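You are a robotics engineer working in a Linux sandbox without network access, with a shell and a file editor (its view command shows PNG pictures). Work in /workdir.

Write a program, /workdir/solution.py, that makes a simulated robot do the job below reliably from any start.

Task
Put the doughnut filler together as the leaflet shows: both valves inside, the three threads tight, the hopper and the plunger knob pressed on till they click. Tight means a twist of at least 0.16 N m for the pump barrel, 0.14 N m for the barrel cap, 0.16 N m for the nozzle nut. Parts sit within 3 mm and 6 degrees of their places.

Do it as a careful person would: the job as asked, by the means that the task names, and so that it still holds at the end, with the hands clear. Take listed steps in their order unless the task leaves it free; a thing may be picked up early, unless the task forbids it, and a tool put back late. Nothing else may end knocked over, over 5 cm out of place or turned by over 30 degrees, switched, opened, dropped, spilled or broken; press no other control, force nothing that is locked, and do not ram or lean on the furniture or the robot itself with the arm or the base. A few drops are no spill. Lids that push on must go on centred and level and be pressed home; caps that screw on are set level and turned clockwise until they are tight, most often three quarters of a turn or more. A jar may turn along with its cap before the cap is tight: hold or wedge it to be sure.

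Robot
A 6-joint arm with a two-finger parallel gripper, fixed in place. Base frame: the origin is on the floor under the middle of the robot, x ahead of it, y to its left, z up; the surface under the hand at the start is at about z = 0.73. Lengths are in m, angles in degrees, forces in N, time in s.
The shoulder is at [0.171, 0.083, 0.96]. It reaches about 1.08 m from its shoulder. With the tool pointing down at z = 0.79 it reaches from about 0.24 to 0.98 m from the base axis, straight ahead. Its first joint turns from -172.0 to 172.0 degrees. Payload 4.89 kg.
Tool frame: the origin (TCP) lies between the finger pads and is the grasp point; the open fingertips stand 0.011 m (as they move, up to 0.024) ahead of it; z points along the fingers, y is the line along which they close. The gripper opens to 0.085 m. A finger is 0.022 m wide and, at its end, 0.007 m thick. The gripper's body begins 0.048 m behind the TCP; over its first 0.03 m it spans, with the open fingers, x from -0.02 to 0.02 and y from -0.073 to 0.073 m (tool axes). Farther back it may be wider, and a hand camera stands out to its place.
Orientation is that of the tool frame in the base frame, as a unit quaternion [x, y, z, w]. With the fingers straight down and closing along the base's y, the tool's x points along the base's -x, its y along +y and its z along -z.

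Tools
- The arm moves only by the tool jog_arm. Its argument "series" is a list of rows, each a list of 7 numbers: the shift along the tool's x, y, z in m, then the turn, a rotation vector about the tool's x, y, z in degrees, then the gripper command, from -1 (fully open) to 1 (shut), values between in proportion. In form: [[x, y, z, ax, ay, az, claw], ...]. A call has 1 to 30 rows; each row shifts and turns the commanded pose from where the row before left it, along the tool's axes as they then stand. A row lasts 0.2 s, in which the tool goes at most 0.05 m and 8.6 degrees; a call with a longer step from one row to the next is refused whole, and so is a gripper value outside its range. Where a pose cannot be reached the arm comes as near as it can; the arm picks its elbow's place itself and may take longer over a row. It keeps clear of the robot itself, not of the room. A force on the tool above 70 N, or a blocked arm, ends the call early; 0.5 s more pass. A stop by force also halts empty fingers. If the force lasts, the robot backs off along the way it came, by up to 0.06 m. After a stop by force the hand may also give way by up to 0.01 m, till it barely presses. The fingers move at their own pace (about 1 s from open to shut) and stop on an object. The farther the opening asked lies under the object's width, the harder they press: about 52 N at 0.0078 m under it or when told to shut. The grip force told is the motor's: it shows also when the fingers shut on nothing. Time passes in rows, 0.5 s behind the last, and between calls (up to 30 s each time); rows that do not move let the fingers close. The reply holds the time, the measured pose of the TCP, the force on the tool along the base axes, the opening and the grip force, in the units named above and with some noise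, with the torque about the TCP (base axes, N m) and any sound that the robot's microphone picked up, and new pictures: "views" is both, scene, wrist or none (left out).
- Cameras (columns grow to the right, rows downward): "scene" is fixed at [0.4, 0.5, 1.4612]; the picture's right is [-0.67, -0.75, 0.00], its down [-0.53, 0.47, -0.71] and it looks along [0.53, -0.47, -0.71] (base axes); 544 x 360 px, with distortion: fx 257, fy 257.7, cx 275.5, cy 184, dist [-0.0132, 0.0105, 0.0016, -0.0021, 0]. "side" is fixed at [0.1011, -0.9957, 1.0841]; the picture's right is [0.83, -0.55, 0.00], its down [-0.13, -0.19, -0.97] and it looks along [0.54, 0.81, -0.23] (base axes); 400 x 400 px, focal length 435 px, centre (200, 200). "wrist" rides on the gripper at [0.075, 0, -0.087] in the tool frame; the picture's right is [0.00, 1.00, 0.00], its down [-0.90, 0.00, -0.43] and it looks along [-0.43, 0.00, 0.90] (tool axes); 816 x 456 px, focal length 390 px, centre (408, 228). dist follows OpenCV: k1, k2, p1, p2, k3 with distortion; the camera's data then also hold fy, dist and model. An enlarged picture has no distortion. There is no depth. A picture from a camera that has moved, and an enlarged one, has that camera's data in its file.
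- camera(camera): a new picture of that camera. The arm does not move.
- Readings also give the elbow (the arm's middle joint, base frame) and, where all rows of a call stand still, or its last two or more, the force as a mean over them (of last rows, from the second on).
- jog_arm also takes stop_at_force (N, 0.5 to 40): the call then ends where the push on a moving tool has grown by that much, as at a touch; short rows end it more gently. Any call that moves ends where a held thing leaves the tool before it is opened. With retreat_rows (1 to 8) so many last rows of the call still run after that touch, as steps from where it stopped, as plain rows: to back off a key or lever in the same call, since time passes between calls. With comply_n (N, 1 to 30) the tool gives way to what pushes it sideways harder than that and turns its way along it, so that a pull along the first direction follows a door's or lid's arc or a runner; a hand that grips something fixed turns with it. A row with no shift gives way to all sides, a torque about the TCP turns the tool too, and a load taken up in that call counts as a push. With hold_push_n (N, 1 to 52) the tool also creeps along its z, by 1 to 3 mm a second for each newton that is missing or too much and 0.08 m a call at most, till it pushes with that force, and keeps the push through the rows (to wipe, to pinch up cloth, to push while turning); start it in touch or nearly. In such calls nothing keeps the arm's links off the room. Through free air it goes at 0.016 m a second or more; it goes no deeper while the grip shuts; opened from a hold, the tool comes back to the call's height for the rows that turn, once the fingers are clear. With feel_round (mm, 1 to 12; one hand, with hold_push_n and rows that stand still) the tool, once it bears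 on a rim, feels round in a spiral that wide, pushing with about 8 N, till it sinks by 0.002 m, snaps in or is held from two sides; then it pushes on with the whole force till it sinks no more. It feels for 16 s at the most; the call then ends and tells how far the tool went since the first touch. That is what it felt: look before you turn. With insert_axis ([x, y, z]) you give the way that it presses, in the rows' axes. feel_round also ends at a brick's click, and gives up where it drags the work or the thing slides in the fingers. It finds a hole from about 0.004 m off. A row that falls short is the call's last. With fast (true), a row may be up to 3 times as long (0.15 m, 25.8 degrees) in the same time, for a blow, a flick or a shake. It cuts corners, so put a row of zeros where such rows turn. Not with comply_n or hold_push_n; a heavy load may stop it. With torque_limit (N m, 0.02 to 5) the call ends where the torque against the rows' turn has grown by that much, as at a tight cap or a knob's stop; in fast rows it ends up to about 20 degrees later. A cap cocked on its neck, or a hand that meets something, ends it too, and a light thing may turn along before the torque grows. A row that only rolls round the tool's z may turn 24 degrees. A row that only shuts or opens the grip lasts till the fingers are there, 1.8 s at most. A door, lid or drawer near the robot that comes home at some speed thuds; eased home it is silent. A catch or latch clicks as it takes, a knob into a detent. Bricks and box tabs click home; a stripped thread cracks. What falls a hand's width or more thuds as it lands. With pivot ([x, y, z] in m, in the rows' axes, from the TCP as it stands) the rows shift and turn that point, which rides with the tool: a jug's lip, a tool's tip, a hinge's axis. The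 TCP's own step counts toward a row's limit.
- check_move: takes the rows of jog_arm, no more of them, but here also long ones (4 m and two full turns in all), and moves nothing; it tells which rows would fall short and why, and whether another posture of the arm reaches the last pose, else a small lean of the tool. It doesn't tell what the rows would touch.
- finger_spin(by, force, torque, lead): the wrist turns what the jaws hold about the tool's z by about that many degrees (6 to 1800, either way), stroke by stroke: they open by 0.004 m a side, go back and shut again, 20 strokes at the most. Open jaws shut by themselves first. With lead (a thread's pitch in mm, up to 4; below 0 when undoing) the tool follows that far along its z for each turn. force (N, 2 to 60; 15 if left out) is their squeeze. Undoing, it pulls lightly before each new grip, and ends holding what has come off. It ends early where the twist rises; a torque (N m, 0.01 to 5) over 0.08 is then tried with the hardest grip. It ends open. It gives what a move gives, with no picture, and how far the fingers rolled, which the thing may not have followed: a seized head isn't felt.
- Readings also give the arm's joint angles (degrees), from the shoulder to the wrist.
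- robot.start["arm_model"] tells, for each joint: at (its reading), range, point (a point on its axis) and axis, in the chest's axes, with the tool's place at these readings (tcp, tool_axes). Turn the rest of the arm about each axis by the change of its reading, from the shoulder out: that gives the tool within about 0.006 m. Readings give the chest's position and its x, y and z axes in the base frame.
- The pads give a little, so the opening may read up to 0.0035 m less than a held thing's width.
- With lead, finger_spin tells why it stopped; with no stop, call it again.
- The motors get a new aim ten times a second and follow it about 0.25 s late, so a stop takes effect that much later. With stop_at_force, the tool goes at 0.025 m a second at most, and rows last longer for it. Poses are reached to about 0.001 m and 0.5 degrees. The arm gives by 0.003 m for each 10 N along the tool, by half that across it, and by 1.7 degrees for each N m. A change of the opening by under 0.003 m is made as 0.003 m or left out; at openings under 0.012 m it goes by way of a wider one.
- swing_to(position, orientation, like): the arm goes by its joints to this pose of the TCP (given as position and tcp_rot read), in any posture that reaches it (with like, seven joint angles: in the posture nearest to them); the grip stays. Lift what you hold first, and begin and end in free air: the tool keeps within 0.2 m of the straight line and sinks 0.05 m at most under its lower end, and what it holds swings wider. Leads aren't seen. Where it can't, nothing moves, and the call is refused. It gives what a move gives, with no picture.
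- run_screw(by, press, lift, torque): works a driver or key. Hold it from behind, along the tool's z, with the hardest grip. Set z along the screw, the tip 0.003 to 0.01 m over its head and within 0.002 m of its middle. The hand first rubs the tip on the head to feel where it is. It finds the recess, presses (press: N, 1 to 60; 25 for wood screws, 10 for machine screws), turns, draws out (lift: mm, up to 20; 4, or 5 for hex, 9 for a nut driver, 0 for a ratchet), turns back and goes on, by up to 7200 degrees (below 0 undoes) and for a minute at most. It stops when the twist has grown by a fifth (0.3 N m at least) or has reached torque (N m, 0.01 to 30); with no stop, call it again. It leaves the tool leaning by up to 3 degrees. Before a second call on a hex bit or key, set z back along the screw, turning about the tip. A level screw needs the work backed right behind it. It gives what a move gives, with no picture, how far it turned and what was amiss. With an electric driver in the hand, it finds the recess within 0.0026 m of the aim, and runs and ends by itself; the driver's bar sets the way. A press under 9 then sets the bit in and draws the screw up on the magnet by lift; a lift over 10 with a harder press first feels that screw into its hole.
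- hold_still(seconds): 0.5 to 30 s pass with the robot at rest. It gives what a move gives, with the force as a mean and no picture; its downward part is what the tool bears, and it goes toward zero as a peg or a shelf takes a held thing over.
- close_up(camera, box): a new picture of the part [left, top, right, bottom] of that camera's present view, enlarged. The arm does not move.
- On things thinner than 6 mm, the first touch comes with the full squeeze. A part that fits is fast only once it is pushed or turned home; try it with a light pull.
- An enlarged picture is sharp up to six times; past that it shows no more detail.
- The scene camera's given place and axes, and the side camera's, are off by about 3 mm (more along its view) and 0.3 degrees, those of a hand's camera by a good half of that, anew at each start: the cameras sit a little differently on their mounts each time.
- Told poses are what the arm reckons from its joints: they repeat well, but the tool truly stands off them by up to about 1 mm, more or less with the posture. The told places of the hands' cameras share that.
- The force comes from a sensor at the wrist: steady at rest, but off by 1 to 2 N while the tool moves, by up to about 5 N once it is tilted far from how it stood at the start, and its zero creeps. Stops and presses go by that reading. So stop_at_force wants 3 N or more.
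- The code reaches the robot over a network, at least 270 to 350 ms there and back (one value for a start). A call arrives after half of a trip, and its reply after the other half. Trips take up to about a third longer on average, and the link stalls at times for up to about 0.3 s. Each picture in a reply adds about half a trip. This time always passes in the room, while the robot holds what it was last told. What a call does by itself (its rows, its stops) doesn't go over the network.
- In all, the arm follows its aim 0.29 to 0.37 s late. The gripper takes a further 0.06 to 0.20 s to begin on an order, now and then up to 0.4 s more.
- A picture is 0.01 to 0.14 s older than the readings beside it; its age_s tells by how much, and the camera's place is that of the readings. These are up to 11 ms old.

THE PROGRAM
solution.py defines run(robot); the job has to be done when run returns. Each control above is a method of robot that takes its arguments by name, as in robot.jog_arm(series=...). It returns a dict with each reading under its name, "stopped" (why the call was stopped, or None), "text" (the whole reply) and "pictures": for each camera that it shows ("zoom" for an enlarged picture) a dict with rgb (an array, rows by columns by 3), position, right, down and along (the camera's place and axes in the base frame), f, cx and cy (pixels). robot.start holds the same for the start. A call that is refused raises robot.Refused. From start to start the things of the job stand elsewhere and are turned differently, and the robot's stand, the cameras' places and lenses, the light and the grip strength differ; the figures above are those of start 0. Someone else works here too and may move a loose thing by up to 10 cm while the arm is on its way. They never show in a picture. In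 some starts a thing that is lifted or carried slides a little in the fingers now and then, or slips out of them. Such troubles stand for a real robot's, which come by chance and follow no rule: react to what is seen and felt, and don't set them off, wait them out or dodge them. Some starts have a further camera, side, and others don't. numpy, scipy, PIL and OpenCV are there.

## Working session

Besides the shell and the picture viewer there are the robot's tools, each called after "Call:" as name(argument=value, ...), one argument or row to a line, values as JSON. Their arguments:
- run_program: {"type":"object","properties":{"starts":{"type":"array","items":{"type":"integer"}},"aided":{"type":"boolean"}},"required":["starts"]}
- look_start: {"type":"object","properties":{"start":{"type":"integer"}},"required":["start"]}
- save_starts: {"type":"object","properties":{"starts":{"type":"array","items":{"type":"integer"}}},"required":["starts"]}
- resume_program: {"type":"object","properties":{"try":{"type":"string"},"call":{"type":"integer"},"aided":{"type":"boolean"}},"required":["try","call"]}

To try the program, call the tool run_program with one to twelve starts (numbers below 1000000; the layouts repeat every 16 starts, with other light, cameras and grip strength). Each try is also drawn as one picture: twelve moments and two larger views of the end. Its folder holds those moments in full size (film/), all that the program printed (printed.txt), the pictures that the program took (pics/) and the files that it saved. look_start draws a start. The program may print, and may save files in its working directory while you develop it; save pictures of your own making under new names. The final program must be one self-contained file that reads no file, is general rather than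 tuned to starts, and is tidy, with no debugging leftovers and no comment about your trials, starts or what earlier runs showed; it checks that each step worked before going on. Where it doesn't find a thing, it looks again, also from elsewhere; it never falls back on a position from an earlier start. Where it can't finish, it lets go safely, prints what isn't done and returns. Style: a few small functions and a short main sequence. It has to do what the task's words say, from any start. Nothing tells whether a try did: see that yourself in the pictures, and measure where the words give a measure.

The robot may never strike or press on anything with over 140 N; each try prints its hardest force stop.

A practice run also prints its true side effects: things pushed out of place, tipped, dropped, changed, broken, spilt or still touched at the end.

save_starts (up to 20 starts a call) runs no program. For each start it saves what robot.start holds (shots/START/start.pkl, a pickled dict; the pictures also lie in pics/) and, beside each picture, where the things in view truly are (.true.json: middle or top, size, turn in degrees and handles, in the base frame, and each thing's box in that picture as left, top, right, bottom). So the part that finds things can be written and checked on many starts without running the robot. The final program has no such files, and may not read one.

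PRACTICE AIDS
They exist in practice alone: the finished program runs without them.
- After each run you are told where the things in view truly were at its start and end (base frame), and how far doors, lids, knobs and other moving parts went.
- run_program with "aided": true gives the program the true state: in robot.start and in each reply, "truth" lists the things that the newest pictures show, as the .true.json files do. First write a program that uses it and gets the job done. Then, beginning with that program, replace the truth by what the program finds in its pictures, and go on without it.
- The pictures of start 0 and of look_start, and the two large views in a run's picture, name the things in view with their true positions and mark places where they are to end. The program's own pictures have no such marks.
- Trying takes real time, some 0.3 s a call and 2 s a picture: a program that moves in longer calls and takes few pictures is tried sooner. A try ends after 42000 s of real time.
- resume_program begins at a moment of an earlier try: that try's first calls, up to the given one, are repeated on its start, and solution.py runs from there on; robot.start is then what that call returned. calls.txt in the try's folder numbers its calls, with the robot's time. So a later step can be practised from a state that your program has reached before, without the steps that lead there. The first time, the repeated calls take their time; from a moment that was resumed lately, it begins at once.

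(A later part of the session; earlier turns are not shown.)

```bash
cd /workdir && cat src/55_scout* src/57_hands*
```

```text
# ---------------------------------------------------------------- getting about and keeping track of things

SURE, SEEN = 0.36, 0.28


def lookouts():
    """Poses high over the bench from which the camera sees all of it from several sides."""
    for radius, turn, bearings in ((0.42, 0, range(-56, 57, 28)), (0.6, -90, range(62, -39, -20)), (0.79, 90, range(-52, 39, 15))):
        for b in bearings:
            yield tool_at(apply(frame((SHOULDER[0], 0, 1.1), (0, 0, b)), np.array([radius, 0, 0])), b + turn)


class Bench:
    """What stands on the bench, and the arm that looks at it and moves over it."""

    def __init__(self, robot):
        self.arm, self.things, self.mounted = Arm(robot), [], []
        self.clutter = np.zeros(CELLS, np.float32)
        self.base = self.tint = self.surface = None

    def others(self, *things):
        return [thing for thing in self.things if thing not in things]

    def terrain(self, *without):
        return Terrain(self.others(self.arm.held, *without), self.clutter)

    def travel(self, goal, clearance=0.04):
        arm, points = self.arm, hand_points(self.arm.opening)
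        if arm.held:
            points = np.vstack([points, apply(inverse(arm.pose), arm.held.skin(0.008))])
        stopped = arm.move(*self.terrain().way(arm.pose, goal, points, clearance))
        if stopped:
            raise Trouble(stopped)

    def view_from(self, pose, point=None, span=None):
        self.travel(pose)
        return self.arm.look(point, span)

    def views_around(self, point, height, sides, span=None):
        """Views of a point from about these sides, and from at least this height over it."""
        self.arm.fingers(0.085)
        terrain, hand, views = self.terrain(), hand_points(0.085), []
        for side in sides:
            options = []
            for turn, lean in ((turn, lean) for turn in range(-60, 61, 15) for lean in (-15, 0, 15, 30)):
                pose = tool_at(point, bearing(point - SHOULDER) - 12 + side + turn, lean) @ frame((-0.02, 0, -height))
                rise = max(0, 0.03 - terrain.room(pose, hand, terrain.around))
                pose = raised(pose, rise)
                options.append((terrain.cost([pose], 0.085) + abs(turn) / 40 + abs(lean) / 30 + rise / 0.04, pose))
            views.append(self.view_from(cheapest(options, "look"), point if span else None, span))
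        return views

    def inspect(self, thing):
        return self.views_around(thing.middle, thing.size / 2 + 0.05, (-65, 65), thing.size + 0.09)

    def take_stock(self, kinds):
        """Surveys the bench, sets the camera right on the base and finds a thing of each kind."""
        arm, views = self.arm, [self.view_from(pose) for pose in lookouts()]
        self.tint = bench_tint(views)
        survey = Survey(views, self.tint)
        self.base = survey.find("base", [], [0])[1]
        if self.base is None:
            raise Trouble("the base is not to be seen")
        self.things, self.clutter = [self.base], survey.clutter([self.base])
        arm.mount = calibrate(self.base, self.views_around(self.base.at(40, -8), 0.13, (-120, 0, 120)), arm.camera)
        for view in views:
            view.pose = view.hand[0].pose @ arm.mount @ arm.camera
        survey, doubtful = Survey(views, self.tint), []
        for kind in kinds:
            score, thing = survey.find(kind, self.things, LOOKS[kind][1])
            if score > SURE:
                self.things.append(thing)
            elif kind in GRIPS or kind == "holder":
                doubtful.append(kind)
        self.clutter, self.surface = survey.clutter(self.things), survey.bare
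        for kind in doubtful:
            self.things += filter(None, [self.seek(kind, survey, self.things)])
        self.clutter = survey.clutter(self.things)

    def seek(self, kind, survey, known):
        """Finds a thing in a survey, however it lies, and makes sure of it from close by."""
        tilts, mistakes = sum(LOOKS[kind][1:], []), []
        for _ in range(3):
            guess = survey.find(kind, known + mistakes, tilts)[1]
            if guess is None:
                return None
            score, thing = Survey(self.views_around(guess.middle, 0.16, (-110, 0, 110)), self.tint).find(kind, known, tilts)
            if score > SURE:
                return thing
            mistakes.append(guess)

    def find_again(self, thing):
        """Looks for a thing, and for what it stood in, round its last place and then all over the bench."""
        place = thing.middle * (1, 1, 0) + BENCH * UP
        stands = [other for other in self.things if (thing.kind, other.kind) in STANDS and distance(other.middle, place) < 0.06]
        for wide in (False, True):
            views = [self.view_from(pose) for pose in lookouts()] if wide else self.views_around(place, 0.26, (-130, -45, 45, 130))
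            survey = Survey(views, self.tint)
            for sought in [*stands, thing]:
                found = self.seek(sought.kind, survey, self.others(thing, sought))
                if found:
                    self.shift(sought, found.pose)
            if found:
                return
        raise Trouble(f"the {thing.kind} is not to be found")

    def shift(self, thing, pose):
        """Notes a thing's new pose; the base takes along what is mounted on it."""
        motion = pose @ inverse(thing.pose)
        for rider in [thing, *self.mounted] if thing is self.base else [thing]:
            rider.pose = motion @ rider.pose

    def follow_base(self, views, point):
        """Fits the base to views of a point on it; tells whether it is still there."""
        base = Thing("base", self.base.pose)
        there = fit(base, views, self.others(self.base), frame(point), (4, 4, 0.02, 0.02, 0.02, 3), (5, 3, 1.5, 0.8, 0.4)) > SEEN
        if there:
            self.shift(self.base, base.pose)
        return there

    def free_spots(self, thing):
        """A few places on the bench with room around them, away from the base and not far from the thing, with their costs."""
        free = (self.terrain(thing).near == 0) & (widened(self.surface, 0.03) > 0.9)
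        room = cv2.distanceTransform(np.uint8(free), cv2.DIST_L2, 3) * CELL
        spots = CORNER + np.dstack([*np.indices(CELLS)[::-1], np.zeros(CELLS)]) * CELL
        away = lambda point: np.linalg.norm((spots - point)[..., :2], axis=2)
        costs = (6 * ramp(room, thing.size / 2 + 0.06, 0.02) + 3 * away(thing.middle) + 3 * ramp(away(self.base.at(0)), 0.22, 0.1)
                 + 30 * np.maximum(np.abs(away(SHOULDER) - 0.58) - 0.13, 0))
        costs[room < thing.size / 2 + 0.01] = np.inf
        for _ in range(3):
            spot = spots.reshape(-1, 3)[costs.argmin()]
            yield costs.min(), spot
            costs[away(spot) < 0.08] = np.inf


# ---------------------------------------------------------------- taking, carrying and fitting parts

# The fingers' middle line crosses the part's axis at height, or passes it at side, and ends inset beyond (mm).
Grip = namedtuple("Grip", "height width leans side inset", defaults=((0, 10, 20), 0, 7))
GRIPS = {"valve": Grip(30, 12), "nozzle": Grip(54, 7.6), "nut": Grip(13, 41.8, (-30,)), "barrel": Grip(64, 38),
         "piston": Grip(104, 9.8), "cap": Grip(11, 48), "spring": Grip(22, 17.2), "knob": Grip(24, 39.4),
         "hopper": Grip(127, 4, (20, 35, 45), 43.6, 12), "lid": Grip(28, 25.2)}
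LYING_GRIPS = {**GRIPS, "nozzle": Grip(15, 24.4), "barrel": Grip(52, 38, inset=10), "piston": Grip(55, 9.8),
               "spring": Grip(17, 17.2), "hopper": Grip(20, 38.4, inset=10)}
SWEEP, PITCH, TWIST = 120, 2 * MM, 0.28


def grips(part):
    """Ways to take a part: a cost, the tool's pose, the width between the pads, and whether it can be fitted like that."""
    ways = [(GRIPS[part.kind], lean, True) for lean in GRIPS[part.kind].leans if part.upright or part.kind == "hopper"]
    if not part.upright:
        leans = (40, 50, -55) * (part.kind != "hopper") + (75, -75, 90, -90, 110, -110, 130)
        ways += [(LYING_GRIPS[part.kind], lean, False) for lean in leans]
    for grip, lean, ready in ways:
        tip = fingertip(grip.width * MM)
        for side in {grip.side, -grip.side}:
            for spin in range(0, 360, 10) if abs(part.axis[2]) > 0.97 else [bearing(-lean * part.pose[2, :2])]:
                tool = part.pose @ tool_at(UP * grip.height * MM, spin, lean) @ frame((0, side * MM, grip.inset * MM - tip))
                lowest = apply(tool, np.array([(-0.011, 0, tip), (0.011, 0, tip)]))[:, 2].min()
                cost = min(abs(lean), 60) / 25 + (2 + angle_between(tool[:3, 2], -UP) / 20) * (abs(lean) > 60)
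                yield cost, raised(tool, max(0, BENCH + 3 * MM - lowest)), grip.width * MM, ready


def hover(part, tool):
    """Where the tool waits before it takes the part."""
    return tool @ frame(-UP * max(part.top + 0.035 - tool[2, 3], 0.04) / max(-tool[2, 2], 0.75))


def rated_grips(part, terrain, sweep=0):
    for cost, tool, width, ready in grips(part):
        yield cost + terrain.cost([hover(part, tool), *swept(tool, part.at(0), sweep)], width + 0.02), (tool, width, ready)


def rests(kind, spot, terrain):
    """Ways for a part to rest at a spot, with their costs: best upright, else so that it is easily taken again."""
    for tilt in sum(LOOKS[kind][1:], []):
        for yaw in range(0, 360, 20):
            pose = frame(spot - UP * BENCH, UP * yaw) @ resting(kind, tilt)
            cost = tilt and tilt / 5 + 2 * min(cost for cost, _ in rated_grips(Thing(kind, pose), terrain))
            yield from ((cost, pose @ frame(turn=UP * spin)) for spin in (0, 180))


def swept(pose, point, sweep):
    return [about(point, -UP * turn) @ pose for turn in range(0, sweep + 1, 20)]


class Fitter(Bench):
    def grasp(self, part, sweep=0):
        """Closes the fingers on a part, where they have room to turn it by sweep; tells if it can be fitted like that."""
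        arm, terrain = self.arm, self.terrain(part, *self.on_axis(part.at(0)))
        tool, width, ready = cheapest(rated_grips(part, terrain, sweep), f"take the {part.kind}")
        arm.fingers(0.085)
        before, view = part.pose, self.view_from(hover(part, tool), part.middle, part.size + 0.09)
        if settle(part, [view], self.others(part), (4, 2.5, 1.5, 0.8, 0.4, 0.3)) < SEEN:
            raise Trouble(f"the {part.kind} is not where it was")
        tool = part.pose @ inverse(before) @ tool
        arm.fingers(width + 0.02)
        arm.aim(hover(part, tool) @ frame(UP * 0.01))
        self.zero = arm.load(part.at(0))
        if arm.move(tool, step=0.005, stop_at_force=5):
            raise Trouble(f"the fingers met something on the way to the {part.kind}")
        arm.fingers(0)
        if not arm.gripping or abs(arm.opening - width) > 3.5 * MM:
            raise Trouble(f"the fingers missed the {part.kind}")
        arm.hold(part)
        self.fit_held(arm.look(part.middle, part.size + 0.07), pinned=part.kind != "hopper")
        return ready

    def fit_held(self, view, pinned):
        """Fits the held part; pinned, it has only shifted sideways."""
        arm, part = self.arm, self.arm.held
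        axes = frame(arm.pose[:3, 3], (0, 0, bearing(arm.pose[:3, 1]) - 90)) @ frame(-UP * 0.01)
        play, reaches = ((1, 1, 0.02, 0.02, 0.02, 0.02), (1.5, 0.8, 0.4, 0.3)) if pinned else ((2, 1, 3, 1, 5, 1), (5, 3, 1.5, 0.8, 0.4, 0.3))
        score = fit(part, [view], self.others(part), axes, play, reaches)
        arm.hold(part)
        return score

    def check_held(self, view):
        """Makes sure that the part is still in the fingers, and notes how it has slid."""
        arm, part, before = self.arm, self.arm.held, self.arm.held.pose
        if not arm.gripping:
            raise Trouble(f"the {part.kind} slipped out")
        if self.fit_held(view, pinned=True) < SURE or distance(part.at(0), before[:3, 3]) > 0.5 * MM or part.kind == "hopper":
            part.pose = before
            if self.fit_held(view, pinned=False) < SEEN:
                raise Trouble(f"the {part.kind} has shifted in the fingers")

    def look_over(self, part):
        views = self.inspect(part)
        if settle(part, views, self.others(part), (4, 2.5, 1.5, 0.8, 0.4)) < SEEN:
            raise Trouble(f"the {part.kind} is not where it was")
        if part.kind == "barrel" and not part.upright:
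            part.pose = right_way_round(part, views)

    def take_up(self, part):
        ready = self.grasp(part)
        self.arm.move(raised(self.arm.pose, 0.03), step=0.01)
        self.check_held(self.arm.look(part.middle, part.size + 0.07))
        return ready

    def fetch(self, part):
        """Takes up a part so that it can be fitted; one that lies is first turned round or stood up."""
        for attempt in range(4):
            if attempt or not part.upright:
                self.look_over(part)
            if self.take_up(part):
                return
            self.set_down()
        raise Trouble(f"the {part.kind} cannot be stood up")

    def hemmed_in(self, part):
        """Whether the finished pump would leave the hand no room to take the part."""
        terrain = Terrain([*self.others(part), Thing("pump", self.base.pose)], self.clutter)
        return min(cost for cost, _ in rated_grips(part, terrain)) > 7

    def bring(self, seats, depth, sweep=0):
        """Brings the held part over that one of the (cost, pose) seats, depth under their entry, that suits the hand best."""
        arm, part, terrain = self.arm, self.arm.held, self.terrain(*self.on_axis(seats[0][1][:3, 3]))
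        poses = lambda seat: [raised(arm.holding(seat), depth + 0.02), *swept(raised(arm.holding(seat), 0.004), seat[:3, 3], sweep)]
        seat = cheapest(((cost + terrain.cost(poses(seat), arm.opening + 0.014), seat) for cost, seat in seats), f"set the {part.kind} down")
        self.travel(poses(seat)[0], 0.018)
        view = arm.look((part.middle + seat[:3, 3] + UP * depth) / 2, part.size + 0.09)
        self.check_held(view)
        return seat, view

    def lower(self, seat, depth, force):
        """Lowers the held part toward the seat till it bears."""
        arm = self.arm
        arm.aim(raised(arm.holding(seat), depth + 0.004))
        self.zero = arm.load(seat[:3, 3])
        arm.move(raised(arm.pose, -depth - 0.012), step=0.002, stop_at_force=force)

    def set_down(self):
        part = self.arm.held
        seats = [(cost + far, pose) for far, spot in self.free_spots(part) for cost, pose in rests(part.kind, spot, self.terrain())]
        seat = self.bring(seats, 0.004)[0]
        self.lower(seat, 0.004, 5)
        self.release()
        part.pose = seat

    def release(self):
        """Takes the load off, lets go and draws the fingers back."""
        arm, part = self.arm, self.arm.held
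        arm.relax(self.zero)
        arm.fingers(arm.opening + 0.014)
        arm.held = None
        depth = part.top - arm.pose[2, 3] + 0.045
        arm.move(arm.pose @ frame(-UP * np.clip(depth, 0.03, 0.07)), step=0.015)

    def let_go(self):
        """Leaves whatever is in the fingers standing on the bench, and gets the hand clear."""
        arm = self.arm
        if arm.held and arm.gripping:
            with suppress(Trouble):
                return self.set_down()
        arm.fingers(arm.opening + 0.02)
        arm.held = None
        arm.move(arm.pose @ frame(-UP * 0.05), step=0.015)

    def on_axis(self, point):
        return [thing for thing in self.mounted if distance(thing.at(0)[:2], point[:2]) < 0.01]

    def gap(self, part, step):
        """How far the part is above its seat, in mm."""
        return (part.at(0) - self.base.at(step.seat, step.x))[2] / MM

    def insert(self, step):
        """Lowers the held part on to its place."""
        arm, part, depth = self.arm, self.arm.held, (step.entry - step.seat) * MM
        place = lambda height: self.base.at(height, step.x)
        for _ in range(2):
            seat, view = self.bring([(0, frame(place(step.seat), UP * yaw)) for yaw in range(0, 360, 10)], depth, step.sweep)
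            if not self.follow_base([view], place(step.entry)):
                raise Trouble("the base is not where it was")
            entry = place(step.entry)
            mate = max(self.on_axis(entry), key=lambda thing: thing.top, default=None)
            if mate and mate.kind != "valve":
                fit(mate, [view], self.others(mate), frame(entry), (1, 1, 0.02, 0.1, 0.1, 0.02))
                entry = mate.at((entry - mate.at(0))[2] / MM)
            self.lower(frame(entry - UP * depth, turn_of(seat)), depth, step.force)
            for _ in range(3):
                if self.gap(part, step) <= step.slack:
                    return
                arm.push(step.force + 4, feel_round=3)
            if self.gap(part, step) <= step.slack:
                return
            arm.move(raised(arm.pose, entry[2] + 0.012 - part.at(0)[2]), step=0.01)
        raise Trouble(f"the {part.kind} does not go in")

    def rest(self, step):
        self.release()
        return True

    def press(self, step):
        """Presses the held part down, harder and harder, until it is home."""
        for force in (15, 25, 38):
            self.arm.push(force)
            if self.gap(self.arm.held, step) < 0.3:
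                break
        return self.rest(step)

    def snap(self, step):
        """Presses the held part down, harder and harder, until it clicks."""
        for force in (20, 35, 52):
            self.arm.push(force)
            if "click" in self.arm.reply["text"]:
                break
        return self.rest(step) if self.arm.held else True

    def snap_by_rim(self, step):
        """Lets go of the hopper and presses on its rim with both fingertips."""
        arm, part = self.arm, self.arm.held
        self.release()
        rim = lambda yaw: tool_at(part.at(131) + UP * (fingertip(0.084) + 0.006), yaw)
        terrain = self.terrain(part)
        arm.fingers(0.084)
        goal = cheapest(((terrain.cost([rim(yaw)], 0.084), rim(yaw)) for yaw in range(0, 360, 10)), "press the hopper")
        self.travel(goal)
        arm.aim(goal)
        arm.move(raised(goal, -0.02), step=0.002, stop_at_force=5)
        self.snap(step)
        arm.move(raised(arm.pose, 0.05), step=0.01)
        return True

    def screw(self, step):
        """Turns the held part clockwise, stroke by stroke; tells whether it got tight."""
        arm, axis, start, tight = self.arm, self.arm.held.at(0), self.arm.pose, False
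        for _ in range(12):
            for _ in range(SWEEP // 30):
                arm.relax(self.zero, 4)
                if stopped := arm.turn(axis, 30, 3, PITCH, torque_limit=0.2):
                    break
            if tight := stopped and self.tighten(axis):
                break
            start = raised(start, np.clip(arm.pose[2, 3] - start[2, 3], -PITCH * SWEEP / 360, 0))
            self.regrip(axis, start)
        self.release()
        return tight

    def regrip(self, axis, pose=None):
        """Opens the fingers, turns the hand back to the pose if one is given, and grips again without strain."""
        arm, part = self.arm, self.arm.held
        arm.fingers(arm.opening + 0.012)
        arm.held = None
        if pose is not None:
            arm.turn(axis, turn_of(arm.pose @ inverse(pose))[2], 8)
            arm.aim(pose)
        self.zero = arm.load(axis, 3)
        arm.fingers(0)
        if not arm.gripping:
            raise Trouble(f"the fingers lost the {part.kind}")
        arm.hold(part)

    def tighten(self, axis):
        """Turns on in small steps, pressing so that the base stays put; tells whether the twist got high enough."""
        self.regrip(axis)
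        self.arm.relax(self.zero, 10)
        for _ in range(25):
            self.arm.turn(axis, 0.7, 1)
            if (self.arm.load(axis, 2) - self.zero)[5] > TWIST:
                return True
        return False

    def check(self, part, step):
        """Looks at the step's place from two sides; tells whether the part stands there, home or not."""
        seat = lambda gap: Thing(part.kind, self.base.pose @ frame(np.array([step.x, 0, step.seat + gap]) * MM))
        views = self.inspect(seat(0))
        if not self.follow_base(views, seat(0).middle):
            self.find_again(self.base)
            views = self.inspect(seat(0))
        guesses = [seat(gap) for gap in np.arange(0, step.slack + 2, 5)]
        scores = [fit(g, views, self.others(part), frame(g.middle), (1, 1, 3, 1.5, 1.5, 0.02), (2, 1.2, 0.8, 0.4, 0.3)) for g in guesses]
        best = guesses[np.argmax(scores)]
        there = max(scores) > SEEN and distance(best.at(0)[:2], seat(0).at(0)[:2]) < 3 * MM
        if there:
            part.pose = best.pose
        return there
```

```bash
cd /workdir && cat src/59_main* dev/hook.py dev/dbg.py dev/ed.py dev/off.py dev/prof2.py dev/t_plan.py; cat runs/018_start64/log.txt | head -60
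```

```text
# ---------------------------------------------------------------- the job

# Heights of the part's foot over the bench (mm): where it meets its mate and where it ends. Lowered with force (N),
# it may still be slack (mm) above its seat. That is taken up by fix, which turns the hand by up to sweep.
Step = namedtuple("Step", "kind x entry seat force slack fix sweep", defaults=[0])
STEPS = [
    Step("valve", HOPPER_PORT, 61, 41, 6, 6.5, Fitter.press),
    Step("valve", NOZZLE_PORT, 55, 41, 6, 6.5, Fitter.press),
    Step("nozzle", NOZZLE_PORT, 78, 55, 6, 2.5, Fitter.rest),
    Step("nut", NOZZLE_PORT, 139, 46, 6, 7, Fitter.screw, SWEEP + 20),
    Step("barrel", BOSS, 50, 40, 6, 7, Fitter.screw, SWEEP + 20),
    Step("piston", BOSS, 115, 50, 20, 60, Fitter.press),
    Step("cap", BOSS, 165, 103, 6, 7, Fitter.screw, SWEEP + 20),
    Step("spring", BOSS, 165, 119, 4, 2.5, Fitter.rest),
    Step("knob", BOSS, 165, 153, 6, 10, Fitter.snap),
    Step("hopper", HOPPER_PORT, 61, 49, 6, 9.5, Fitter.snap_by_rim),
    Step("lid", HOPPER_PORT, 180, 173.5, 6, 5, Fitter.press),
]


def spare(fitter, kind):
    for thing in fitter.others(*fitter.mounted):
        if thing.kind == kind:
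            return thing
    raise Trouble(f"no {kind} was found")


def make_room(fitter, part):
    """Moves a part off beforehand if it couldn't be taken later."""
    for _ in range(4):
        if not fitter.hemmed_in(part):
            return
        try:
            fitter.look_over(part)
            fitter.take_up(part)
            fitter.set_down()
        except Trouble as trouble:
            print(f"{part.kind}: {trouble}")
            fitter.let_go()
            fitter.find_again(part)


def mount(fitter, step):
    """Fits one part and checks it; after a mishap it finds the part again and goes on from there."""
    part = spare(fitter, step.kind)
    placed = False
    for _ in range(6):
        try:
            if placed:
                fitter.grasp(part, step.sweep)
            else:
                fitter.fetch(part)
                fitter.insert(step)
            fixed = step.fix(fitter, step)
        except Trouble as trouble:
            print(f"{step.kind}: {trouble}")
            fitter.let_go()
            fixed = False
        placed = fitter.check(part, step)
        if not placed:
            fitter.find_again(part)
        elif fixed and fitter.gap(part, step) < 2.2 and angle_between(part.axis, UP) < 4:
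            fitter.mounted.append(part)
            return
    raise Trouble(f"the {step.kind} could not be fitted")


def run(robot):
    fitter = Fitter(robot)
    try:
        fitter.take_stock([*list(LOOKS)[1:], "valve"])
        make_room(fitter, spare(fitter, "hopper"))
        for step in STEPS:
            mount(fitter, step)
    except (Trouble, robot.Refused) as trouble:
        fitter.let_go()
        print(f"Stopped: {trouble}. Not done:", ", ".join(step.kind for step in STEPS[len(fitter.mounted):]))


# ================= dev helpers
import pickle,time
NAMES={'base':'filler base','nozzle':'filling nozzle','nut':'nozzle nut','barrel':'pump barrel','cap':'barrel cap','spring':'return spring','knob':'plunger knob','lid':'hopper lid','holder':'piston holder','board':'draining board'}
KINDS={NAMES.get(k,k):k for k in SOLIDS}
def middle_of(t):
    s=apply(inverse(t.pose),t.skin(0.01)); return apply(t.pose,(s.min(0)+s.max(0))/2)
def from_truth(x):
    k=KINDS[x['name']]; t=Thing(k,frame(turn=(0,0,x['yaw']))@frame(turn=(0,x['tilt'],0)))
    t.pose=frame(np.array(x['centre'])-middle_of(t))@t.pose
    return t
SHOT=[0]
def shot(view,things,tag):
    im=view.rgb[...,::-1].copy()
    for t in things:
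        P,_=visible_edges(view,t,[o for o in things if o is not t])
        for u in view.pixels(P): cv2.circle(im,(int(u[0]*16),int(u[1]*16)),14,(255,0,255),-1,cv2.LINE_AA,4)
    SHOT[0]+=1; cv2.imwrite(f'o{SHOT[0]:03d}_{tag}.jpg',im,[1,92])
def mm(v): return np.round(np.asarray(v)*1e3,1).tolist()
def rd(v,n=1): return np.round(v,n).tolist()
def extra(arm):
    skip=('time','position','tcp_rot','force','ft_torque','opening','finger_force','joint angles','elbow','chest','joints allow')
    return ' | '.join(l for l in arm.reply['text'].split('\n') if l and not l.startswith(skip))[:400].replace('the force on the tool changed by as much as was asked; the commanded pose now lies on the row\'s line, as far along as the tool got','F')
def state(arm,tag):
    print(tag,'z',mm(arm.pose[2,3]-BENCH),'F',rd(arm.force),'T',rd(arm.reply['ft_torque'],3),'w',mm(arm.opening),arm.reply['finger_force'],extra(arm))


# ================= dev logging (not part of the final program)
import sys
LOG=open('log.txt','w') if __name__!='__main__' else None
def log(*a):
    print(*a,file=LOG,flush=True)
def after(cls,name,f):
    g=getattr(cls,name)
    def w(self,*a,**k):
        try: r=g(self,*a,**k)
        except Trouble as e:
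            if not getattr(e,'seen',0): log('  !!',name,e)
            e.seen=1; raise
        f(self,r,*a,**k); return r
    setattr(cls,name,w)
def st(arm): return f"t{arm.reply['time']:.0f} z{mm(arm.pose[2,3]-BENCH)} F{rd(arm.force)} w{mm(arm.opening)}/{arm.reply['finger_force']:.0f}"
_fit=fit; QUIET=[0]; VIEWS=[]; KEEP=()
def fit(thing,views,others,axes,play,reaches=(1.5,0.8,0.4,0.3)):
    p0,a0=thing.at(0),thing.axis; sc=_fit(thing,views,others,axes,play,reaches)
    if not QUIET[0]:
        f=sys._getframe(1)
        while f.f_code.co_name in('settle','follow_base','fit_held','<lambda>','<listcomp>','w'): f=f.f_back
        who=f.f_code.co_name
        if thing.kind!='base' or sc<0.4 or distance(p0,thing.at(0))>0.001: shot(views[0],[thing],thing.kind+'_'+who)
        log(f'   fit#{SHOT[0]}',thing.kind,who,rd(sc,2),'moved',mm(thing.at(0)-p0),rd(angle_between(a0,thing.axis)),'tilt',rd(angle_between(UP,thing.axis)),'z',mm(thing.at(0)[2]-BENCH))
        if thing.kind in KEEP: VIEWS.append((thing.kind,who,thing.pose,[(v.rgb,v.lens,v.pose,v.hand[0].pose) for v in views])); pickle.dump(VIEWS,open('views.pkl','wb'))
    return sc
_find=Survey.find
def find(self,kind,known,tilts):
    QUIET[0]=1; r=_find(self,kind,known,tilts); QUIET[0]=0
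    log('  find',kind,rd(r[0],2),r[1] and (mm(r[1].middle),rd(angle_between(UP,r[1].axis),0)),len(self.views)); return r
Survey.find=find
def rdlog(s,r,reply):
    e=extra(s)
    if reply.get('stopped') or any(w in reply['text'] for w in('sound','click','thud','crack','hear','short','felt','sank')): log('    ~',st(s),e.replace('mean force','mf')[:300])
after(Arm,'read',rdlog)
after(Fitter,'grasp',lambda s,r,p,*a:log(' grasp',p.kind,st(s.arm),'inhand',mm(s.arm.in_hand[:3,3]),'lean',rd(angle_between(-UP,s.arm.pose[:3,2]),0)))
after(Fitter,'lower',lambda s,r,seat,*a:log(' lower gap',mm((s.arm.held.at(0)-seat[:3,3])[2]),'off',mm((s.arm.held.at(0)-seat[:3,3])[:2]),'tilt',rd(angle_between(UP,seat[:3,2]),0),st(s.arm)))
after(Fitter,'check',lambda s,r,p,step:log('CHECK',p.kind,r,rd(s.gap(p,step)),'tilt',rd(angle_between(UP,p.axis)),st(s.arm)))
after(Fitter,'tighten',lambda s,r,*a:log(' tighten',r))
after(Arm,'push',lambda s,r,f,**k:log(' push',f,'feel' if k else '',st(s),'foot',s.held and mm(s.held.at(0)[2]-BENCH),'' if s.reply['stopped'] else extra(s)[:200]))
after(Bench,'take_stock',lambda s,r,k:(log('STOCK mount',mm(apply(s.arm.mount,UP*0.04)-UP*0.04),rd(turn_of(s.arm.mount),2)),keep_state(s)))
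for n in('insert','regrip','fetch','find_again','let_go'): after(Fitter,n,lambda *a:None)
def turnlog(s,r,point,deg,rate,*a,**k):
    if deg>0:
        L=np.r_[s.force,s.reply['ft_torque']+np.cross(s.pose[:3,3]-point,s.force)]-FITTER[0].zero
        log(f'    turn {deg:.1f} yaw {bearing(s.pose[:3,1]):.1f} z{mm(s.pose[2,3]-BENCH)} F{rd(L[:3])} T{rd(L[3:],2)}')
after(Arm,'turn',turnlog)
FITTER=[]; after(Bench,'__init__',lambda s,r,robot:FITTER.append(s))
def keep_state(f):
    n=len(f.mounted); log(f'STATE {n} time',f.arm.reply['time'])
    pickle.dump(dict(things=[(t.kind,t.pose) for t in f.things],mounted=[f.things.index(t) for t in f.mounted],clutter=f.clutter,tint=f.tint,surface=f.surface,mount=f.arm.mount,camera=f.arm.camera),open(f'state{n}.pkl','wb'))
def load_state(f,S):
    f.things=[Thing(*t) for t in S['things']]; f.base=f.things[0]; f.mounted=[f.things[i] for i in S['mounted']]
    f.clutter,f.tint,f.surface,f.arm.mount,f.arm.camera=S['clutter'],S['tint'],S['surface'],S['mount'],S['camera']
_mount=mount
def mount(f,step):
    _mount(f,step); keep_state(f)
def sub(f,a,b):
    f=F(f); s=open(f).read(); assert s.count(a)==1,(f,a,s.count(a)); open(f,'w').write(s.replace(a,b))
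def between(f,a,b,new):
    f=F(f); s=open(f).read(); i=s.index(a); j=s.index(b,i) if b else len(s); open(f,'w').write(s[:i]+new+s[j:])
def F(f):
    import glob
    return glob.glob(f'/workdir/src/{f}*.py')[0] if isinstance(f,str) and f.isdigit() else f
import sys,glob,json,os
exec(''.join(open(f).read() for f in sorted(glob.glob('/workdir/src/[0-5]*.py')))+open('/workdir/dev/hook.py').read())
CAMERA = frame((0.075, 0, -0.0874), (-20.0, -20.0, 88.38))
def pic_view(f,gap=85):
    p=json.load(open(f[:-4]+'.json')); p['rgb']=cv2.imread(f)[...,::-1].copy(); C=camera_pose(p)
    return View(p,C,[Thing('hand',C@inverse(CAMERA),hand_solids(gap))])
def draw(view,things,scale=1,crop=None):
    im=cv2.resize(view.rgb[...,::-1],None,fx=scale,fy=scale,interpolation=cv2.INTER_CUBIC)
    for t in things:
        P,_=visible_edges(view,t,[o for o in things if o is not t])
        for u in (view.pixels(P)+0.5)*scale-0.5: cv2.circle(im,(int(u[0]*16),int(u[1]*16)),12,(255,0,255),-1,cv2.LINE_AA,4)
    if crop is not None:
        c=np.int32(view.pixels(crop[0])*scale); h=crop[1]
        im=cv2.copyMakeBorder(im,h,h,h,h,0)[max(c[1],0):c[1]+2*h,max(c[0],0):c[0]+2*h]
    return im
sys.path.insert(0,'/workdir/dev'); from montage import montage
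exec(open('/workdir/dev/prof.py').read().split("if __name__")[0])
def refine(t,V,others=(),free_pose=False,dz=0.0005):
    O=t.solids[0].outline/MM; n=len(O); top=O[:,1].max()
    # tie equal neighbours
    idx=-np.ones((n,2),int); k=0
    for c in range(2):
        for i in range(n):
            if O[i,c]==0 or (c==1 and O[i,c]==top): continue
            if i and O[i,c]==O[i-1,c]: idx[i,c]=idx[i-1,c]
            else: idx[i,c]=k; k+=1
    for v in V: v.pose=frame(v.hand[0].axis*dz)@v.pose
    N=k+6+3*len(V); tot=np.zeros(N); prior=np.r_[np.ones(k)*0.7*MM,[3*MM,3*MM,1e-6,1e-3,1e-3,1e-3] if not free_pose else [3*MM]*3+[2]*3,np.ones(3*len(V))*0.12*MM]
    for reach in (1.2,0.8,0.5,0.4,0.3,0.25,0.2,0.2):
        R=[]
        for vi,v in enumerate(V):
            p,nr,g,w=edge_gaps(v,t,list(others),reach*MM)
            L=apply(inverse(t.pose),p); nl=nr@t.pose[:3,:3]; rz=np.c_[np.hypot(L[:,0],L[:,1]),L[:,2]]/MM
            A,B=O,np.roll(O,-1,0); u=np.clip(((rz[:,None]-A)*(B-A)).sum(-1)/((B-A)**2).sum(-1),0,1)
            d=np.linalg.norm(A+u[...,None]*(B-A)-rz[:,None],axis=-1); s=d.argmin(1); u=u[np.arange(len(s)),s]
            comp=np.c_[(unit(L[:,:2])*nl[:,:2]).sum(1),nl[:,2]]; J=np.zeros((len(p),N+1))
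            for c in range(2):
                np.add.at(J,(np.arange(len(p)),idx[s,c]),comp[:,c]*(1-u)); np.add.at(J,(np.arange(len(p)),idx[(s+1)%n,c]),comp[:,c]*u)
            J=J[:,:N]; J[:,k:k+6]=motion_rows(p,nr,t.pose); J[:,k+6+3*vi:k+9+3*vi]=-nr
            R.append(np.c_[J,g,w])
        R=np.vstack(R); ch=robust_solve(R[:,:N],R[:,N],R[:,N+1]/10,reach*MM/2,prior,tot); tot+=ch
        O=O+np.r_[ch[:k],0][idx]/MM; t.solids=[Lathe(O)]; t.pose=moved(t.pose,t.pose,ch[k:k+6])
        for vi,v in enumerate(V): v.pose=frame(ch[k+6+3*vi:k+9+3*vi])@v.pose
    print(f'"{t.kind}": [Lathe({[tuple(rd(o,1)) for o in O]})],'.replace('.0,',',').replace('.0)',')'),' shifts',mm(np.abs(tot[k+6:]).max()))
if __name__=='__main__':
    D=load_parts('runs/012_start5/parts.pkl'); ims=[]
    for k,(t,V) in D.items():
        t.pose[2,3]=BENCH+0.004*(k=='piston'); oth=[Thing('holder',raised(t.pose,-0.004))] if k=='piston' else []
        fit(t,V,oth,t.pose,(3,3,0.001,0.001,0.001,0.01),(2,1.5,1,0.5)); refine(t,V,oth)
        if k in sys.argv[1:]:
            for v in [V[0],V[1],V[-1]]: ims.append(draw(v,[t]+oth)[:,160:660])
    montage(ims,'tmp/a.png',6,0.66)
exec(open('/workdir/dev/off.py').read())
class FakeArm(Arm):
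    def __init__(s): s.held=None; s.opening=0.085; s.pose=tool_at((0.4,0,1.1),0)
def layout(s):
    seen={}
    for f in sorted(glob.glob(f'shots/{s}/pics/*.true.json')):
        T=json.load(open(f)); T=T if isinstance(T,list) else T.get('things',T)
        for x in T:
            if x['name'] in KINDS and x['name'] not in('leaflet','draining board'): seen[(x['name'],tuple(x['centre']))]=x
    things=[from_truth(x) for x in seen.values()]
    for f in glob.glob('tmp/known*.pkl'):
        if int(f[9:11])%16==s:
            K=pickle.load(open(f,'rb')); things+=[Thing(k,p) for k,p in K if k in('leaflet','board')]; break
    return things
if __name__=='__main__':
  for s in map(int,sys.argv[1:]):
    f=Fitter.__new__(Fitter); f.arm=FakeArm(); f.things=layout(s); f.mounted=[]; f.clutter=np.zeros(CELLS,np.float32)
    f.surface=np.zeros(CELLS,np.float32); f.surface[60:400,80:240]=1
    f.base=[t for t in f.things if t.kind=='base'][0]; out=[]
    todo=[None]*int(f.hemmed_in(spare(f,'hopper')))+STEPS
    for step in todo:
        part=spare(f,step.kind if step else 'hopper'); txt=part.kind[:4]; t0=time.time()
        try:
            for _ in range(4):
                c,tool,width,ready=cheapest(((k,(k,*o)) for k,o in rated_grips(part,f.terrain(part))),'take'); ready=ready and step
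                f.arm.pose=tool; f.arm.hold(part); f.arm.opening=width; lean=angle_between(-part.axis,tool[:3,2])
                seats=[(0,frame(f.base.at(step.seat,step.x),UP*y)) for y in range(0,360,10)] if ready else [(cost + far, pose) for far, spot in f.free_spots(part) for cost, pose in rests(part.kind, spot, f.terrain())]
                depth=(step.entry-step.seat)*MM if ready else 0.004; sweep=step.sweep if ready else 0
                terrain=f.terrain(*f.on_axis(seats[0][1][:3,3])); arm=f.arm
                poses = lambda seat: [raised(arm.holding(seat), depth + 0.02), *swept(raised(arm.holding(seat), 0.004), seat[:3, 3], sweep)]
                c2,seat=cheapest(((k:=cost + terrain.cost(poses(seat), arm.opening + 0.014), (k,seat)) for cost, seat in seats),'set')
                d=distance(part.at(0),seat[:3,3]); part.pose=seat; arm.held=None
                if lean>1 or c>1 or c2>1: txt+=f' L{lean:.0f}/{c:.1f}>T{angle_between(UP,part.axis):.0f}/{c2:.1f}'+(f'({d:.2f})' if not ready else '')
                if ready or not step: break
            else: txt+=' ***LOOP'
        except Trouble as e: txt+=' ***'+str(e)[-4:]; f.arm.held=None
        if step: f.mounted.append(part)
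        if time.time()-t0>8: txt+=f' {time.time()-t0:.0f}s'
        if len(txt)>4: out.append(txt)
    print(s,' | '.join(out),flush=True)
  find base 0.49 ([576.3, -226.7, 735.0], 0.0) 18
  find leaflet 0.74 ([897.1, -168.2, 865.2], 30.0) 18
  find board 0.54 ([648.0, 39.5, 739.0], 0.0) 18
  find hopper 0.33 ([667.7, 128.8, 773.3], 82.0) 18
  find lid 0.49 ([434.1, 148.8, 747.0], 0.0) 18
  find barrel 0.27 ([371.1, -396.7, 748.7], 89.0) 18
  find holder 0.55 ([734.3, -400.8, 741.0], 0.0) 18
  find cap 0.53 ([768.5, -270.7, 738.0], 0.0) 18
  find knob 0.62 ([532.0, -377.6, 744.5], 0.0) 18
  find nut 0.55 ([813.0, -461.7, 738.0], 0.0) 18
  find piston 0.38 ([734.6, -400.6, 791.5], 0.0) 18
  find nozzle 0.35 ([530.8, -547.9, 772.0], 0.0) 18
  find spring 0.42 ([635.0, -546.3, 745.0], 0.0) 18
  find valve 0.35 ([687.4, -79.8, 748.0], 0.0) 18
  find valve 0.35 ([687.4, -79.8, 748.0], 0.0) 18
  find hopper 0.33 ([667.7, 128.8, 773.3], 82.0) 18
  find hopper 0.31 ([667.9, 128.4, 775.2], 82.0) 3
  find hopper 0.12 ([697.9, 52.4, 802.0], 0.0) 18
  find hopper 0.19 ([696.1, 177.3, 769.6], 66.0) 3
  find hopper 0.11 ([786.2, -261.5, 775.1], 79.0) 18
  find hopper 0.2 ([607.6, 37.0, 802.0], 0.0) 3
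  find barrel 0.27 ([371.1, -396.7, 748.7], 89.0) 18
  find barrel 0.33 ([371.7, -396.4, 749.1], 90.0) 3
  find barrel 0.15 ([712.7, 158.1, 749.7], 73.0) 18
  find barrel 0.13 ([685.8, 187.1, 749.1], 97.0) 3
  find barrel 0.15 ([671.2, 133.8, 749.7], 86.0) 18
  find barrel 0.13 ([806.8, 48.2, 767.5], 0.0) 3
  find nozzle 0.35 ([530.8, -547.9, 772.0], 0.0) 18
  find nozzle 0.47 ([531.3, -547.5, 772.0], 0.0) 3
  find valve 0.35 ([687.4, -79.8, 748.0], 0.0) 18
  find valve 0.38 ([687.7, -79.5, 748.0], 0.0) 3
  find valve 0.31 ([779.0, 29.4, 748.0], 0.0) 18
  find valve 0.37 ([778.7, 29.8, 748.0], 0.0) 3
STOCK mount [0.4, 0.7, 0.3] [-0.02, 0.09, 0.01]
STATE 0 time 472.5
```

```bash
cd /workdir && for s in 66 69 70 75 79; do echo == $s; grep -E "find |STOCK" runs/018_start$s/log.txt | awk '{printf "%s %s(%s)%s; ", $2,$3,$(NF-1),$NF} END{print ""}'; cat runs/018_start$s/printed.txt | head -20; done
```

```text
== 66
base 0.62(0.0))18; leaflet 0.44(29.0))18; board 0.57(0.0))18; hopper 0.49(0.0))18; lid 0.57(0.0))18; barrel 0.32(89.0))18; holder 0.49(0.0))18; cap 0.57(0.0))18; knob 0.52(0.0))18; nut 0.68(0.0))18; piston 0.59(0.0))18; nozzle 0.49(0.0))18; spring 0.45(0.0))18; valve 0.56(0.0))18; valve 0.52(0.0))18; barrel 0.32(89.0))18; barrel 0.44(91.0))3; mount [-0.6,(-0.25,)-0.12]; 
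Stopped: the hopper could not be fitted. Not done: hopper, lid
== 69
base 0.55(0.0))18; leaflet 0.58(29.0))18; board 0.71(0.0))18; hopper 0.45(67.0))18; lid 0.58(0.0))18; barrel 0.45(90.0))18; holder 0.59(0.0))18; cap 0.69(0.0))18; knob 0.57(0.0))18; nut 0.72(0.0))18; piston 0.6(0.0))18; nozzle 0.49(0.0))18; spring 0.51(0.0))18; valve 0.56(0.0))18; valve 0.54(0.0))18; mount [-0.3,(0.04,)-0.02]; cap 0.61(0.0))4; cap 0.64(0.0))3; 
cap: the cap is not where it was
Stopped: the cap could not be fitted. Not done: cap, spring, knob, hopper, lid
== 70
base 0.42(0.0))18; leaflet 0.47(29.0))18; board 0.36(0.0))18; hopper 0.43(68.0))18; lid 0.3(0.0))18; barrel 0.32(88.0))18; holder 0.34(0.0))18; cap 0.35(0.0))18; knob 0.39(0.0))18; nut 0.45(0.0))18; piston 0.26(0.0))18; nozzle 0.39(0.0))18; spring 0.36(0.0))18; valve 0.37(0.0))18; valve 0.35(0.0))18; lid 0.3(0.0))18; lid 0.41(0.0))3; barrel 0.32(88.0))18; barrel 0.38(86.0))3; holder 0.34(0.0))18; holder 0.42(0.0))3; cap 0.35(0.0))18; cap 0.42(0.0))3; piston 0.36(0.0))18; piston 0.44(0.0))3; valve 0.35(0.0))18; valve 0.31(0.0))3; valve 0.18(0.0))18; 
Stopped: there is no room to look. Not done: valve, valve, nozzle, nut, barrel, piston, cap, spring, knob, hopper, lid
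== 75
base 0.47(0.0))18; leaflet 0.66(30.0))18; board 0.74(0.0))18; hopper 0.49(67.0))18; lid 0.65(0.0))18; barrel 0.41(89.0))18; holder 0.53(0.0))18; cap 0.72(0.0))18; knob 0.64(0.0))18; nut 0.61(0.0))18; piston 0.52(0.0))18; nozzle 0.53(0.0))18; spring 0.49(0.0))18; valve 0.58(0.0))18; valve 0.54(0.0))18; mount [-1.2,(0.02,)0.01]; 
Stopped: the cap could not be fitted. Not done: cap, spring, knob, hopper, lid
== 79
base 0.52(0.0))18; leaflet 0.61(30.0))18; board 0.64(0.0))18; hopper 0.47(80.0))18; lid 0.43(0.0))18; barrel 0.38(89.0))18; holder 0.57(0.0))18; cap 0.57(0.0))18; knob 0.57(0.0))18; nut 0.66(0.0))18; piston 0.52(0.0))18; nozzle 0.43(0.0))18; spring 0.4(0.0))18; valve 0.51(0.0))18; valve 0.38(0.0))18; mount [0.7,(-0.16,)-0.01]; 
Stopped: the hopper could not be fitted. Not done: hopper, lid
```

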